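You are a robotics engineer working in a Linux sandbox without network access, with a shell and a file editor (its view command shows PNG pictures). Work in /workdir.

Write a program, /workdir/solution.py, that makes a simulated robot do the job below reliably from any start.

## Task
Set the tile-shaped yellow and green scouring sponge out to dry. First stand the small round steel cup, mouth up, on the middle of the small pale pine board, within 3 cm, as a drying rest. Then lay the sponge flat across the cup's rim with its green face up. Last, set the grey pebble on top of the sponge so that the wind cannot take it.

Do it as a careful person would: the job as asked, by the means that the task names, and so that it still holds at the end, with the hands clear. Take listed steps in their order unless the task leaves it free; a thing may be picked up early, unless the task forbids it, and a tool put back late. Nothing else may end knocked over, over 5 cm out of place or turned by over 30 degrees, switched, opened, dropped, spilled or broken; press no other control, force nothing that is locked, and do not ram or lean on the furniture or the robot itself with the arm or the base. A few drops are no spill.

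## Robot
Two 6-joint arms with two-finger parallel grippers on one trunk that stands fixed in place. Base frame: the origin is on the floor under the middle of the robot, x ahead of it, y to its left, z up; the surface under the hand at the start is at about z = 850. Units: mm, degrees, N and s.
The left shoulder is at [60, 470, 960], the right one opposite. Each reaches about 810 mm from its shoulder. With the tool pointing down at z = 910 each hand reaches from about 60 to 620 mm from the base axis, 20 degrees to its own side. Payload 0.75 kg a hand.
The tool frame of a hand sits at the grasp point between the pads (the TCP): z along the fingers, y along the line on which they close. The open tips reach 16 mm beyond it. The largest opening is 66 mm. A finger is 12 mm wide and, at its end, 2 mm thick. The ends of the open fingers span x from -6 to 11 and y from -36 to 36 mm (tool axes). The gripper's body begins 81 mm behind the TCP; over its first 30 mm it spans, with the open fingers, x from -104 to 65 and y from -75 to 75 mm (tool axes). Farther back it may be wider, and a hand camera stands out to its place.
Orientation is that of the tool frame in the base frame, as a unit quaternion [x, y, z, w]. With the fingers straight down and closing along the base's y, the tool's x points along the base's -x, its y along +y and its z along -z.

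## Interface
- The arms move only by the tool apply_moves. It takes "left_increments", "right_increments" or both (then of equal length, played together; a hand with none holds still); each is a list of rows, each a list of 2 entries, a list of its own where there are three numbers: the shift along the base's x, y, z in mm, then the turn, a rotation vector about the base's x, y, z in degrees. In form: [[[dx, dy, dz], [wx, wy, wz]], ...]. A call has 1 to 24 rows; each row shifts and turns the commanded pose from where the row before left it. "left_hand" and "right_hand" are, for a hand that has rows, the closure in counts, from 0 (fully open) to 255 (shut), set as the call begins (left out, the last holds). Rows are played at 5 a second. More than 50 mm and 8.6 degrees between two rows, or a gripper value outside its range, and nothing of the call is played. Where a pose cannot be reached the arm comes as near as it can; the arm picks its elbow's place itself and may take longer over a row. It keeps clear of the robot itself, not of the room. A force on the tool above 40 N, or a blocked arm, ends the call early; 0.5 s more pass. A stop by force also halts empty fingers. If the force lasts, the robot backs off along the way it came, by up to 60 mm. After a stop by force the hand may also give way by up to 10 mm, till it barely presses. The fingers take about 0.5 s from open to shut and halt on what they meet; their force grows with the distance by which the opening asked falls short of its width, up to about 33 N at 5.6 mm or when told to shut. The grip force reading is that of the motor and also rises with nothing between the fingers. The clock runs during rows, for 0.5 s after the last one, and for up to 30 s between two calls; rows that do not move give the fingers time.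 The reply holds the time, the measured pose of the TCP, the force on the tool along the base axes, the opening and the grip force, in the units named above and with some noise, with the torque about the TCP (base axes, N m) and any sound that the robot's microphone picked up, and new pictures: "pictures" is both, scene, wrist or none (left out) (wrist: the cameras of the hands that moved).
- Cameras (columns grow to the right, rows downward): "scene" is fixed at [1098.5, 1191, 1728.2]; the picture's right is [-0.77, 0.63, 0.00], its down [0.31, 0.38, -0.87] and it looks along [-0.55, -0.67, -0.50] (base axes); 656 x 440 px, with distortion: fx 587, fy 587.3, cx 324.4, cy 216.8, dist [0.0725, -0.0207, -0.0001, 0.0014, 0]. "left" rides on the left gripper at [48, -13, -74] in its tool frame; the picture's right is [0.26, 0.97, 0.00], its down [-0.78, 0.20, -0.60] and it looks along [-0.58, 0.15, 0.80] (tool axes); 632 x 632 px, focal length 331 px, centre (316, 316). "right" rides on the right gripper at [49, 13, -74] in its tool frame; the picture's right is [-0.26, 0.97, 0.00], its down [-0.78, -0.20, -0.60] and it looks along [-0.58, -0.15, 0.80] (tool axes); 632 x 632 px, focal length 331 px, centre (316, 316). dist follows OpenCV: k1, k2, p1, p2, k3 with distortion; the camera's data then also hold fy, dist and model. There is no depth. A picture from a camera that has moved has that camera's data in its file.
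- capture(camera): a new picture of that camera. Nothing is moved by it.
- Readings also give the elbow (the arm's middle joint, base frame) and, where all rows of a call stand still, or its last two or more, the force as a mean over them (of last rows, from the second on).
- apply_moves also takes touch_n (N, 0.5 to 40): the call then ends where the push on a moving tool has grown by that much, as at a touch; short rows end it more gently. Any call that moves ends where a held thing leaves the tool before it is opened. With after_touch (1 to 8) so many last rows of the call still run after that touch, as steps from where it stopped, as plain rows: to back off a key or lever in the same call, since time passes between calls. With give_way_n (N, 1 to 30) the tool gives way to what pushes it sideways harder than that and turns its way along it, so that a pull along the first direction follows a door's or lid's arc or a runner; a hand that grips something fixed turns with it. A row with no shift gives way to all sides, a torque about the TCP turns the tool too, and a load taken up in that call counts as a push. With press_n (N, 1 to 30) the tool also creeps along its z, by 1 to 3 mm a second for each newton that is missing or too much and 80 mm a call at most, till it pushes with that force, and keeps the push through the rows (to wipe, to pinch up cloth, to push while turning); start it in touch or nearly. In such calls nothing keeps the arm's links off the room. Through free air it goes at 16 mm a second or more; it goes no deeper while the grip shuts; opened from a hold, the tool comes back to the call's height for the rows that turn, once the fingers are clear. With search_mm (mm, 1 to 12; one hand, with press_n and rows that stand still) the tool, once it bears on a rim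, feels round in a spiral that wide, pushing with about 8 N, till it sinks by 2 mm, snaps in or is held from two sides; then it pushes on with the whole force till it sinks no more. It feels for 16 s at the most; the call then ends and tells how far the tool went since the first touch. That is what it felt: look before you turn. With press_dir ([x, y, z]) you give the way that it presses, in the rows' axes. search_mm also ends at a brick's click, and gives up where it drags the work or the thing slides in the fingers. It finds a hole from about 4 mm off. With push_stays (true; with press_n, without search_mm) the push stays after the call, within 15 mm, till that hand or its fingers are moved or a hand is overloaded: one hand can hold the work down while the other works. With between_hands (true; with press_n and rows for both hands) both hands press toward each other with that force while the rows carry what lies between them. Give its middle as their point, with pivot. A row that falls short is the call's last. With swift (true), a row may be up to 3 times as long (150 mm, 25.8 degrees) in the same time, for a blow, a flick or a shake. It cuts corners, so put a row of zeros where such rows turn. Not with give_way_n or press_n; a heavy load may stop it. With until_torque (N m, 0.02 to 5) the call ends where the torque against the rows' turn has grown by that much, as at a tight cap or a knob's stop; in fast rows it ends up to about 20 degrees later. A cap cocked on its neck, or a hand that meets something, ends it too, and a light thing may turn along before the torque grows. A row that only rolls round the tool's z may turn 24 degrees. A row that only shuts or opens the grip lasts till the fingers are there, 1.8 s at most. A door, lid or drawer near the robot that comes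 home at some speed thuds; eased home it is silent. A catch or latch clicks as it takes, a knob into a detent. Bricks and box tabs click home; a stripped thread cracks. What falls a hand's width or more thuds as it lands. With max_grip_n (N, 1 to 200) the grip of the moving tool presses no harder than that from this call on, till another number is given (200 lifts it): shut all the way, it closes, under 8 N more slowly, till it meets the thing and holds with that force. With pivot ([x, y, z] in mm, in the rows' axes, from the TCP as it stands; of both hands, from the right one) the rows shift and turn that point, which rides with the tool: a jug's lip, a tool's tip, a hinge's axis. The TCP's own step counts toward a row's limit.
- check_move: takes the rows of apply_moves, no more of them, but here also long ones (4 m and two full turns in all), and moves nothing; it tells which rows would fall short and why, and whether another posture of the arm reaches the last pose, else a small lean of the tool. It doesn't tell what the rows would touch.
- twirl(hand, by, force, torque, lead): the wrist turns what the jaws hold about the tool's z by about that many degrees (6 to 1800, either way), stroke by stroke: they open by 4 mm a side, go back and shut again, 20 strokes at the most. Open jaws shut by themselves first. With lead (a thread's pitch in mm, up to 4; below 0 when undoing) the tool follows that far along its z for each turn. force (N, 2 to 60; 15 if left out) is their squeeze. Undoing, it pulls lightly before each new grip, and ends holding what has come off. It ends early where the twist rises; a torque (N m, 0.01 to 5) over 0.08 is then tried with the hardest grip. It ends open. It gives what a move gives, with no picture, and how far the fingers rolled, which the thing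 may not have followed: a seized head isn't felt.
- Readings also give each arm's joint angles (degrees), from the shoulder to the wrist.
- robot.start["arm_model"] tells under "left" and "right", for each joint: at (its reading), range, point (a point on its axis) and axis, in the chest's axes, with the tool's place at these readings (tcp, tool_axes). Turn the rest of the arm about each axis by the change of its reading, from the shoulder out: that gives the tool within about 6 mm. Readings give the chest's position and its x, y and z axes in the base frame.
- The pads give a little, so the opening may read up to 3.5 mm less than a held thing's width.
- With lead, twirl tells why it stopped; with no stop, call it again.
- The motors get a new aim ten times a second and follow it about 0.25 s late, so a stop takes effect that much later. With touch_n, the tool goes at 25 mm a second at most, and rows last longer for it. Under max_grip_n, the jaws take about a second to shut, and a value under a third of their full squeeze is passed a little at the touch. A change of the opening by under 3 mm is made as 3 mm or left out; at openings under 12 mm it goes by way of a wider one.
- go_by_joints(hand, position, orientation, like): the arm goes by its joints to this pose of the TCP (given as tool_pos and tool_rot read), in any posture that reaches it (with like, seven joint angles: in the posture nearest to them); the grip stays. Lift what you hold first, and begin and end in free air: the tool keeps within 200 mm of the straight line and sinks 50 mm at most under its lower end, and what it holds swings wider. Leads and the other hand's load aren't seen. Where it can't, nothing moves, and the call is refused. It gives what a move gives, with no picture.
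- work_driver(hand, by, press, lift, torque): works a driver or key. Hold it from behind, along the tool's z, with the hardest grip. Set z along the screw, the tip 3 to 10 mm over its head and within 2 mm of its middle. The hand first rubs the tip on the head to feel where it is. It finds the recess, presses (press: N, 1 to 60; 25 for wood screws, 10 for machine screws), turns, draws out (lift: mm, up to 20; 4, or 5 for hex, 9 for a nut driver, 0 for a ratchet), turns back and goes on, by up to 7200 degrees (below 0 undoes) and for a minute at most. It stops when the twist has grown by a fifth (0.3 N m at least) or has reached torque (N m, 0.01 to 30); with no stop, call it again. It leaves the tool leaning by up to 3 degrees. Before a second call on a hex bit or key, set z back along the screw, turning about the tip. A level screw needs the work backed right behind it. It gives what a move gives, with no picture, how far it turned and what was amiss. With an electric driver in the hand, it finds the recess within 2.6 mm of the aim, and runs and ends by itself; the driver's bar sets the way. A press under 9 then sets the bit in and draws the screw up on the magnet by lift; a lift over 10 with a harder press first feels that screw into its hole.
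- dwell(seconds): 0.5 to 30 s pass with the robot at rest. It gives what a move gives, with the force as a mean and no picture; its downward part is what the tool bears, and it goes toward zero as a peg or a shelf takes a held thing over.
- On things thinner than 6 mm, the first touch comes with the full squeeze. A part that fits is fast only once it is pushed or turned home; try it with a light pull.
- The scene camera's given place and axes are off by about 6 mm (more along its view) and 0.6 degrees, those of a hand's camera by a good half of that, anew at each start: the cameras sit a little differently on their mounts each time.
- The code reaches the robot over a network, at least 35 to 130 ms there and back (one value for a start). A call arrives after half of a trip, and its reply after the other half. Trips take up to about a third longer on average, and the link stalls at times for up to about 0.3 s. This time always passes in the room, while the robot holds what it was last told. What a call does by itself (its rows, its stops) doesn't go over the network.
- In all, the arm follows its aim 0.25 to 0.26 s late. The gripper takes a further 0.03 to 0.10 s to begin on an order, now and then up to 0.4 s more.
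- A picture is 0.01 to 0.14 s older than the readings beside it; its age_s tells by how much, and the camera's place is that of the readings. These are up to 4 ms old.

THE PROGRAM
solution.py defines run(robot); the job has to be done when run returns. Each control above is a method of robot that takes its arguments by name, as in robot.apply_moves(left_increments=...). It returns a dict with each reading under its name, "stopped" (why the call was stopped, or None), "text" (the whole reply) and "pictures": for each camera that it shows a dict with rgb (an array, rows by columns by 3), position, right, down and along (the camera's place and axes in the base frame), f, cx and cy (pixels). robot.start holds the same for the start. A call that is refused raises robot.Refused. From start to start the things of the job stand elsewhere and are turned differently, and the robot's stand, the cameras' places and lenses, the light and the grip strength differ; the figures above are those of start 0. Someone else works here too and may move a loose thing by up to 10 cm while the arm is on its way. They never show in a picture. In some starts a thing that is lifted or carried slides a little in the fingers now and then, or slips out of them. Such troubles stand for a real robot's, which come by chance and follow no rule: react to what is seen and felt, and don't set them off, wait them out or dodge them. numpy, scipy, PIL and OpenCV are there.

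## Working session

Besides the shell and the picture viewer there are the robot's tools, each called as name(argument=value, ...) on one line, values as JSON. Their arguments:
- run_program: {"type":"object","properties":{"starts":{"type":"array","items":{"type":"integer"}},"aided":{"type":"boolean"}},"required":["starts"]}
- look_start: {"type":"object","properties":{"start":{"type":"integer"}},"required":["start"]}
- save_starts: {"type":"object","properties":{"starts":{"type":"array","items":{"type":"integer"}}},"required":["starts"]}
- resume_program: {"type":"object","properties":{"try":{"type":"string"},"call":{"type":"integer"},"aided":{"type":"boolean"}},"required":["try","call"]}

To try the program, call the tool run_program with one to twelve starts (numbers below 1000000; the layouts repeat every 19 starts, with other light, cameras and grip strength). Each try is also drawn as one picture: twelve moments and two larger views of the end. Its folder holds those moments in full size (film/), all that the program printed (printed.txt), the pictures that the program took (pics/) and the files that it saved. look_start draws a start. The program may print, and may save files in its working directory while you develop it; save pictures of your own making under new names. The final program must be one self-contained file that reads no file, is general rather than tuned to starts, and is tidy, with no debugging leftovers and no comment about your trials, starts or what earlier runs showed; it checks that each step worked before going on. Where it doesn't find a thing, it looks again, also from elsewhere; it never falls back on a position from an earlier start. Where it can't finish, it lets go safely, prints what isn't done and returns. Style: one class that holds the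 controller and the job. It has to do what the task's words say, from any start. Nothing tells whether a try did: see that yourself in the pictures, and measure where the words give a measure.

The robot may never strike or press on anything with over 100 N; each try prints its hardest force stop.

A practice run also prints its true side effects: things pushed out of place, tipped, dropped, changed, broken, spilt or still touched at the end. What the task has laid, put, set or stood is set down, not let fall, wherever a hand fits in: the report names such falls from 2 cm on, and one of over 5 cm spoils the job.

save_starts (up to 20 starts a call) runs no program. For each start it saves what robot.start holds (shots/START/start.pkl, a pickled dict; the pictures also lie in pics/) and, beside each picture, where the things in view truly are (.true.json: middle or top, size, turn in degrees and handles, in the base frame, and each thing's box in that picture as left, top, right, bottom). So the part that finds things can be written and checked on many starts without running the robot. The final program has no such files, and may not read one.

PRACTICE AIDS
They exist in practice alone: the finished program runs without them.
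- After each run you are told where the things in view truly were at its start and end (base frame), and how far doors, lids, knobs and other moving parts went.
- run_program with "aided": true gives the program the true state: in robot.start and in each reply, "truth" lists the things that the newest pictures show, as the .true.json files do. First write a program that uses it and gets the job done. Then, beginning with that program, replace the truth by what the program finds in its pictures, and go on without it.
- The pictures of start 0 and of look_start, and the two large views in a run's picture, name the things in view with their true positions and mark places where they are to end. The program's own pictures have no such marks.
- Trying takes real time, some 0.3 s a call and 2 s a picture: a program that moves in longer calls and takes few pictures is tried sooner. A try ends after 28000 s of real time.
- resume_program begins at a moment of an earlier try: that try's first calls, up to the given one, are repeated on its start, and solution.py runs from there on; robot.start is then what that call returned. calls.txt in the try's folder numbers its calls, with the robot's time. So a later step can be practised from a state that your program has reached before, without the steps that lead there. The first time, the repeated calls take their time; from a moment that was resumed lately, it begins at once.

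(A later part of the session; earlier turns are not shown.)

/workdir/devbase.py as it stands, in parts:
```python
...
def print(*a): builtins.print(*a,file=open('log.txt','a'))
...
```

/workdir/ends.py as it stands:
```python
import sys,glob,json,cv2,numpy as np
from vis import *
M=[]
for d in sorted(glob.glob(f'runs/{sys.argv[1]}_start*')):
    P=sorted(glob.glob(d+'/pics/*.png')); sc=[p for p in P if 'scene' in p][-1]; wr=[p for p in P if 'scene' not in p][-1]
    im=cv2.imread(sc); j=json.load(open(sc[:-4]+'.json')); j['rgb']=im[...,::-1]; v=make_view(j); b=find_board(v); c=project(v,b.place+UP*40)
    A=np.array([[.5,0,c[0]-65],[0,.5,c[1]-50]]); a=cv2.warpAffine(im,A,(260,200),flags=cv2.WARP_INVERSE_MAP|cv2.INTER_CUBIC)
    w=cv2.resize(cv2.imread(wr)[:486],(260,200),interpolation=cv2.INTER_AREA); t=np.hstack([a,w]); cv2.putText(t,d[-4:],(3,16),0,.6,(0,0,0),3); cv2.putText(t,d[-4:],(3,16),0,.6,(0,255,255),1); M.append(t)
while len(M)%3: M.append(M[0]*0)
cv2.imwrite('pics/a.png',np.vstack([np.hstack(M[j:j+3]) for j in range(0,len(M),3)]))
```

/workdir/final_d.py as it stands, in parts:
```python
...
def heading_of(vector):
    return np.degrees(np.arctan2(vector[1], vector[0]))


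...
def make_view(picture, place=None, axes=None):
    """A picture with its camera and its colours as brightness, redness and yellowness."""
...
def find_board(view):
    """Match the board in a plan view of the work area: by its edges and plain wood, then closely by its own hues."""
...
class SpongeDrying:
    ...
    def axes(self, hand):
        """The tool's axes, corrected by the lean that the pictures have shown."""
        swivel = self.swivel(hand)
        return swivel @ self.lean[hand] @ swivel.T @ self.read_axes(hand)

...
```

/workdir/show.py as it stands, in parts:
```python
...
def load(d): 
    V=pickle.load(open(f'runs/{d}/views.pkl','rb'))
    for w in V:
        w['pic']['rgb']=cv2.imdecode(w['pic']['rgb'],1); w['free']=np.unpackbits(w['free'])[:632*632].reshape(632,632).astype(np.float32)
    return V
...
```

View /workdir/pics/a.png

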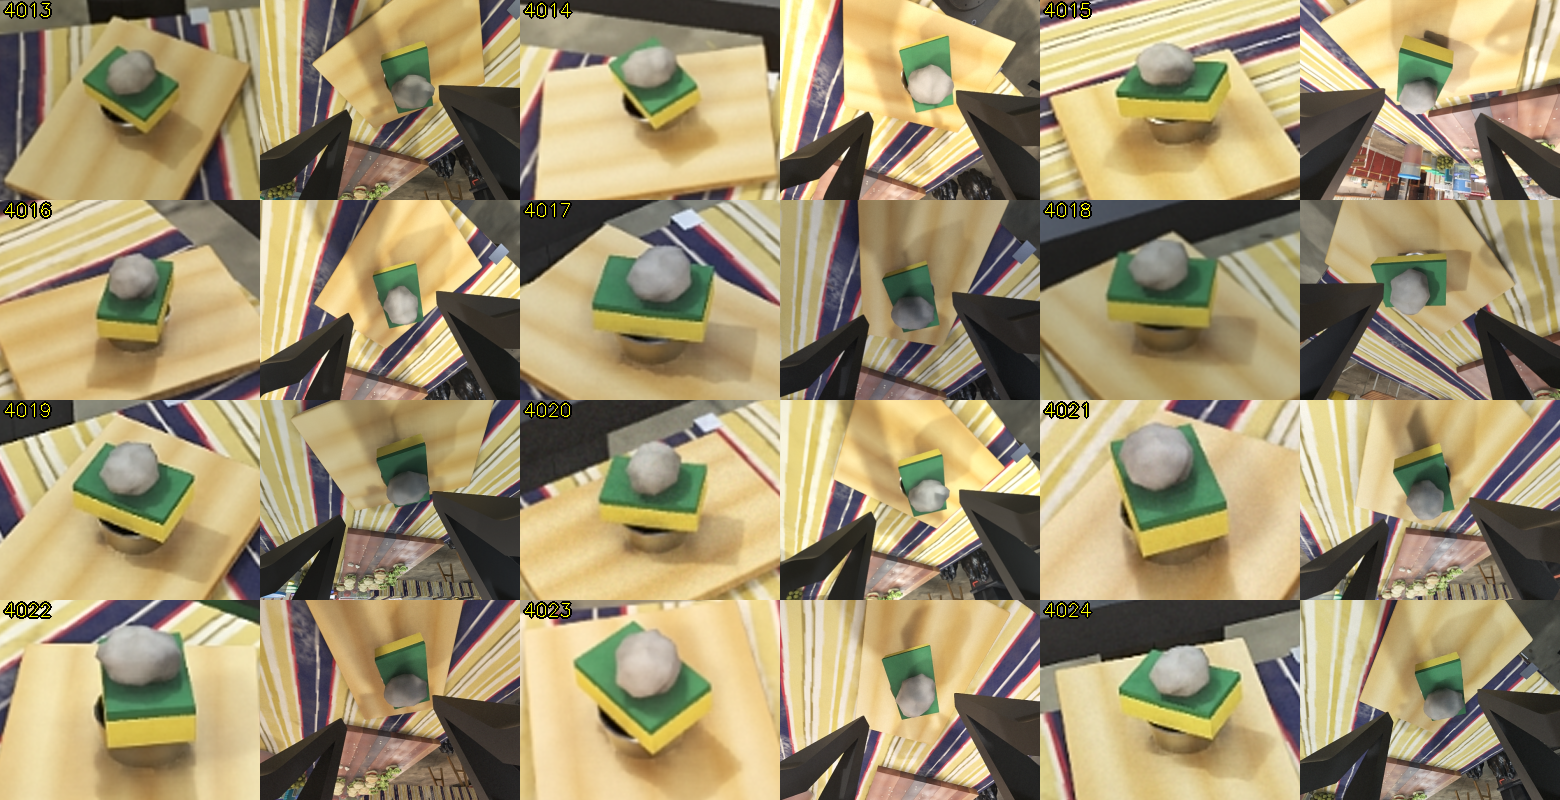

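run_program(starts=[4025,4026,4027,4028,4029,4030,4031,4032,4033,4034,4035,4036])

```text
start 4025: the program ran to its end; ended at 251 s after 178 calls; force stops 0; side effects: none; picture: runs/053_start4025/film.png
truly, at the start (base frame, mm): pastry ring middle [617.0, 218.0, 865.0], turned 111.0 degrees; pine board middle [531.0, -28.0, 857.0], turned 50.0 degrees; scouring sponge middle [491.0, -253.0, 865.0]; cloth weight middle [327.0, 194.0, 867.0], turned -127.0 degrees
truly, at the end (base frame, mm): pastry ring middle [510.0, 55.0, 880.0], turned 94.0 degrees; pine board middle [517.0, 51.0, 857.0], turned 50.0 degrees; scouring sponge middle [507.0, 54.0, 911.0]; cloth weight middle [507.0, 53.0, 942.0], turned -50.0 degrees
Mishap: the cup slipped out of the fingers
Done: the cup stands on the board, the sponge lies across it and the pebble on top.

start 4026: the program ran to its end; ended at 218 s after 155 calls; force stops 0; side effects: none; picture: runs/053_start4026/film.png
truly, at the start (base frame, mm): pastry ring middle [571.0, 215.0, 865.0], turned -27.0 degrees; pine board middle [572.0, -41.0, 857.0], turned 116.0 degrees; scouring sponge middle [505.0, -241.0, 865.0]; cloth weight middle [434.0, 167.0, 867.0], turned -24.0 degrees
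truly, at the end (base frame, mm): pastry ring middle [563.0, -28.0, 880.0], turned -24.0 degrees; pine board middle [572.0, -41.0, 857.0], turned 116.0 degrees; scouring sponge middle [562.0, -24.0, 911.0]; cloth weight middle [564.0, -33.0, 942.0], turned -59.0 degrees
Done: the cup stands on the board, the sponge lies across it and the pebble on top.

start 4027: the program ran to its end; ended at 223 s after 163 calls; force stops 0; side effects: none; picture: runs/053_start4027/film.png
truly, at the start (base frame, mm): pastry ring middle [655.0, 116.0, 865.0], turned 104.0 degrees; pine board middle [476.0, -87.0, 857.0], turned -67.0 degrees; scouring sponge middle [345.0, -328.0, 865.0]; cloth weight middle [327.0, 179.0, 867.0], turned 16.0 degrees
truly, at the end (base frame, mm): pastry ring middle [472.0, -84.0, 880.0], turned 67.0 degrees; pine board middle [476.0, -87.0, 857.0], turned -67.0 degrees; scouring sponge middle [474.0, -84.0, 911.0]; cloth weight middle [473.0, -85.0, 942.0], turned -54.0 degrees
Done: the cup stands on the board, the sponge lies across it and the pebble on top.

start 4028: the program ran to its end; ended at 239 s after 165 calls; force stops 0; side effects: none; picture: runs/053_start4028/film.png
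truly, at the start (base frame, mm): pastry ring middle [557.0, 279.0, 865.0], turned -51.0 degrees; pine board middle [541.0, 7.0, 857.0], turned -96.0 degrees; scouring sponge middle [528.0, -211.0, 865.0]; cloth weight middle [379.0, 233.0, 867.0], turned 81.0 degrees
truly, at the end (base frame, mm): pastry ring middle [529.0, 1.0, 880.0], turned -86.0 degrees; pine board middle [541.0, 7.0, 857.0], turned -96.0 degrees; scouring sponge middle [529.0, -1.0, 911.0]; cloth weight middle [529.0, 4.0, 942.0], turned 130.0 degrees
Mishap: the pebble is no longer where it was
Done: the cup stands on the board, the sponge lies across it and the pebble on top.

start 4029: the program ran to its end; ended at 210 s after 146 calls; force stops 0; side effects: none; picture: runs/053_start4029/film.png
truly, at the start (base frame, mm): pastry ring middle [677.0, 215.0, 865.0], turned -144.0 degrees; pine board middle [553.0, -38.0, 857.0], turned 96.0 degrees; scouring sponge middle [408.0, -333.0, 865.0]; cloth weight middle [490.0, 232.0, 867.0], turned -108.0 degrees
truly, at the end (base frame, mm): pastry ring middle [551.0, -34.0, 880.0], turned -145.0 degrees; pine board middle [553.0, -38.0, 857.0], turned 96.0 degrees; scouring sponge middle [549.0, -33.0, 911.0]; cloth weight middle [552.0, -33.0, 942.0], turned -51.0 degrees
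Done: the cup stands on the board, the sponge lies across it and the pebble on top.

start 4030: the program ran to its end; ended at 240 s after 173 calls; force stops 0; side effects: none; picture: runs/053_start4030/film.png
truly, at the start (base frame, mm): pastry ring middle [597.0, 109.0, 865.0], turned -150.0 degrees; pine board middle [448.0, -117.0, 857.0], turned -81.0 degrees; scouring sponge middle [340.0, -303.0, 865.0]; cloth weight middle [415.0, 239.0, 867.0], turned 23.0 degrees
truly, at the end (base frame, mm): pastry ring middle [442.0, -106.0, 880.0], turned 179.0 degrees; pine board middle [448.0, -117.0, 857.0], turned -81.0 degrees; scouring sponge middle [441.0, -103.0, 911.0]; cloth weight middle [441.0, -110.0, 942.0], turned -63.0 degrees
Done: the cup stands on the board, the sponge lies across it and the pebble on top.

start 4031: the program ran to its end; ended at 259 s after 170 calls; force stops 0; side effects: none; picture: runs/053_start4031/film.png
truly, at the start (base frame, mm): pastry ring middle [487.0, 180.0, 865.0], turned -21.0 degrees; pine board middle [478.0, -82.0, 857.0], turned 25.0 degrees; scouring sponge middle [509.0, -337.0, 865.0]; cloth weight middle [381.0, 165.0, 867.0], turned 31.0 degrees
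truly, at the end (base frame, mm): pastry ring middle [482.0, -88.0, 880.0], turned 1.0 degrees; pine board middle [478.0, -82.0, 857.0], turned 25.0 degrees; scouring sponge middle [479.0, -85.0, 911.0]; cloth weight middle [491.0, -91.0, 942.0], turned -42.0 degrees
Done: the cup stands on the board, the sponge lies across it and the pebble on top.

start 4032: the program ran to its end; ended at 252 s after 171 calls; force stops 0; side effects: none; picture: runs/053_start4032/film.png
truly, at the start (base frame, mm): pastry ring middle [554.0, 212.0, 865.0], turned 36.0 degrees; pine board middle [465.0, -19.0, 857.0], turned -122.0 degrees; scouring sponge middle [549.0, -333.0, 865.0]; cloth weight middle [439.0, 213.0, 867.0], turned -158.0 degrees
truly, at the end (base frame, mm): pastry ring middle [464.0, -21.0, 880.0], turned 31.0 degrees; pine board middle [465.0, -19.0, 857.0], turned -122.0 degrees; scouring sponge middle [461.0, -16.0, 911.0]; cloth weight middle [465.0, -13.0, 942.0], turned 124.0 degrees
Mishap: the cup is no longer where it was
Done: the cup stands on the board, the sponge lies across it and the pebble on top.

start 4033: the program ran to its end; ended at 259 s after 188 calls; force stops 0; side effects: none; picture: runs/053_start4033/film.png
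truly, at the start (base frame, mm): pastry ring middle [580.0, 144.0, 865.0], turned -35.0 degrees; pine board middle [396.0, -77.0, 857.0], turned -161.0 degrees; scouring sponge middle [377.0, -293.0, 865.0]; cloth weight middle [481.0, 155.0, 867.0], turned 143.0 degrees
truly, at the end (base frame, mm): pastry ring middle [403.0, -67.0, 880.0], turned -73.0 degrees; pine board middle [396.0, -77.0, 857.0], turned -161.0 degrees; scouring sponge middle [397.0, -67.0, 911.0]; cloth weight middle [400.0, -66.0, 942.0], turned 100.0 degrees
Mishap: the cup is no longer where it was
Done: the cup stands on the board, the sponge lies across it and the pebble on top.

start 4034: the program ran to its end; ended at 226 s after 155 calls; force stops 0; side effects: none; picture: runs/053_start4034/film.png
truly, at the start (base frame, mm): pastry ring middle [625.0, 296.0, 865.0], turned -107.0 degrees; pine board middle [578.0, 30.0, 857.0], turned 175.0 degrees; scouring sponge middle [360.0, -153.0, 865.0]; cloth weight middle [400.0, 221.0, 867.0], turned 27.0 degrees
truly, at the end (base frame, mm): pastry ring middle [578.0, 36.0, 880.0], turned -142.0 degrees; pine board middle [578.0, 30.0, 857.0], turned 175.0 degrees; scouring sponge middle [576.0, 37.0, 911.0]; cloth weight middle [578.0, 38.0, 942.0], turned -62.0 degrees
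Done: the cup stands on the board, the sponge lies across it and the pebble on top.

start 4035: the program ran to its end; ended at 203 s after 153 calls; force stops 0; side effects: none; picture: runs/053_start4035/film.png
truly, at the start (base frame, mm): pastry ring middle [541.0, 185.0, 865.0], turned -172.0 degrees; pine board middle [447.0, -107.0, 857.0], turned 79.0 degrees; scouring sponge middle [375.0, -289.0, 865.0]; cloth weight middle [351.0, 132.0, 867.0], turned 75.0 degrees
truly, at the end (base frame, mm): pastry ring middle [438.0, -97.0, 880.0], turned 128.0 degrees; pine board middle [447.0, -107.0, 857.0], turned 79.0 degrees; scouring sponge middle [437.0, -93.0, 911.0]; cloth weight middle [439.0, -91.0, 942.0], turned 48.0 degrees
Done: the cup stands on the board, the sponge lies across it and the pebble on top.

start 4036: the program ran to its end; ended at 211 s after 153 calls; force stops 0; side effects: none; picture: runs/053_start4036/film.png
truly, at the start (base frame, mm): pastry ring middle [495.0, 188.0, 865.0], turned -17.0 degrees; pine board middle [438.0, -95.0, 857.0], turned 110.0 degrees; scouring sponge middle [341.0, -327.0, 865.0]; cloth weight middle [340.0, 181.0, 867.0], turned -111.0 degrees
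truly, at the end (base frame, mm): pastry ring middle [433.0, -99.0, 880.0], turned -4.0 degrees; pine board middle [438.0, -95.0, 857.0], turned 110.0 degrees; scouring sponge middle [434.0, -96.0, 911.0]; cloth weight middle [436.0, -96.0, 942.0], turned -66.0 degrees
Done: the cup stands on the board, the sponge lies across it and the pebble on top.
```

View /workdir/runs/053_start4025/film.png

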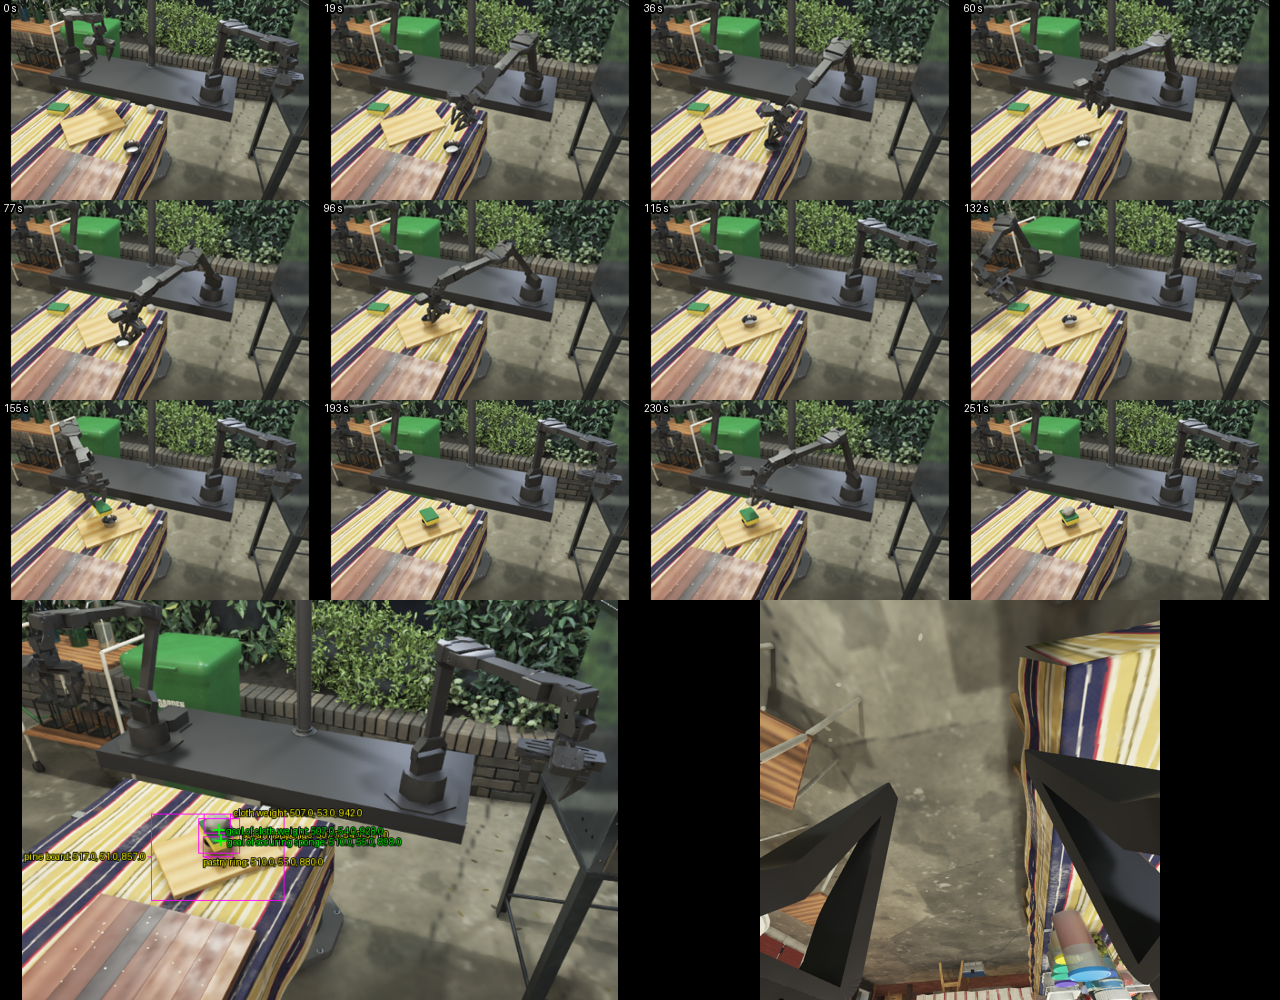

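```bash
cd /workdir && python - <<'E'
import glob,json,cv2
from vis import *
for p in sorted(glob.glob('runs/053_start4025/pics/*scene.png')):
    j=json.load(open(p[:-4]+'.json')); j['rgb']=cv2.imread(p)[...,::-1]; b=find_board(make_view(j)); print(p[-13:], b and b.place.round(), b and round(heading_of(b.axes[:,0])%180))
E
grep capture runs/053_start4025/calls.txt | head -12 | tr '\n' ';'; echo; python ends.py 053; md5sum solution.py final_d.py runs/05[0-3]_*/solution.py | cut -c1-32 | sort | uniq -c
```

```text
000_scene.png [520. -40. 865.] 140
003_scene.png [520. -40. 865.] 140
041_scene.png [505.  40. 865.] 139
100_scene.png [508.  40. 865.] 140
161_scene.png [508.  40. 865.] 139
207_scene.png [508.  40. 865.] 139
3 4.8 s capture;6 13.8 s capture;8 17.1 s capture;12 21.0 s capture;17 25.0 s capture;34 51.0 s capture;36 60.0 s capture;38 63.0 s capture;41 65.7 s capture;44 69.5 s capture;47 72.6 s capture;52 76.6 s capture;
     40 be4b224b6c44ed6a2de4b008f3cf7333
```

View /workdir/pics/a.png

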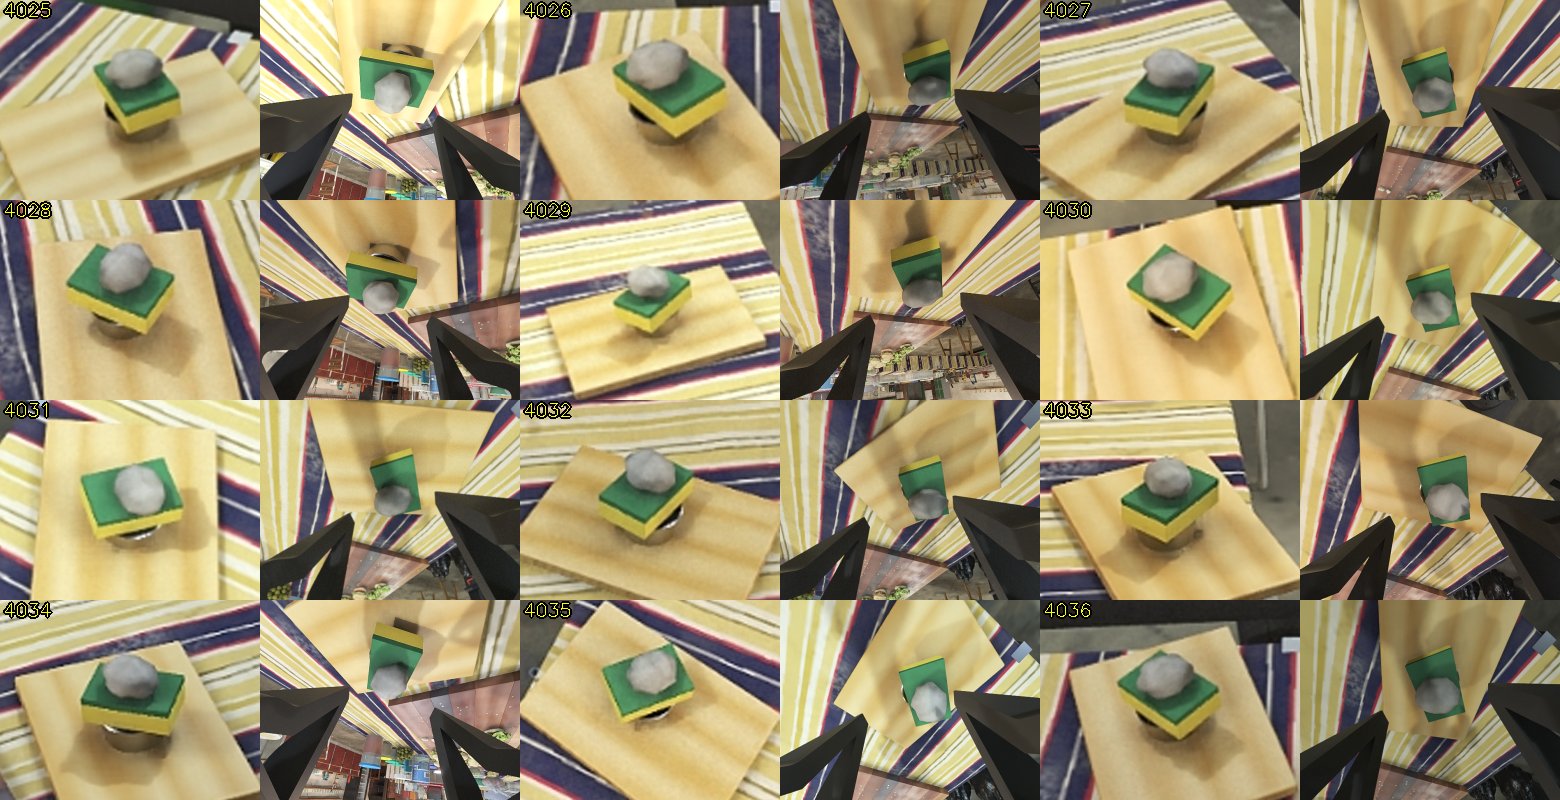

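```bash
cd /workdir && python ends.py 051; cat runs/05[0-3]_*/printed.txt | sort | uniq -c; cmp solution.py final_d.py && echo same
```

```text
     38 Done: the cup stands on the board, the sponge lies across it and the pebble on top.
      8 Mishap: the cup is no longer where it was
      2 Mishap: the cup slipped out of the fingers
      2 Mishap: the pebble is no longer where it was
      1 Mishap: the pebble slipped out of the fingers
same
```

View /workdir/pics/a.png

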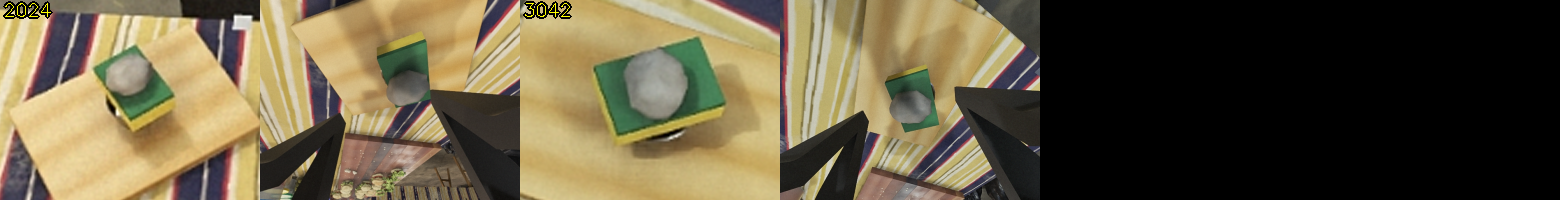

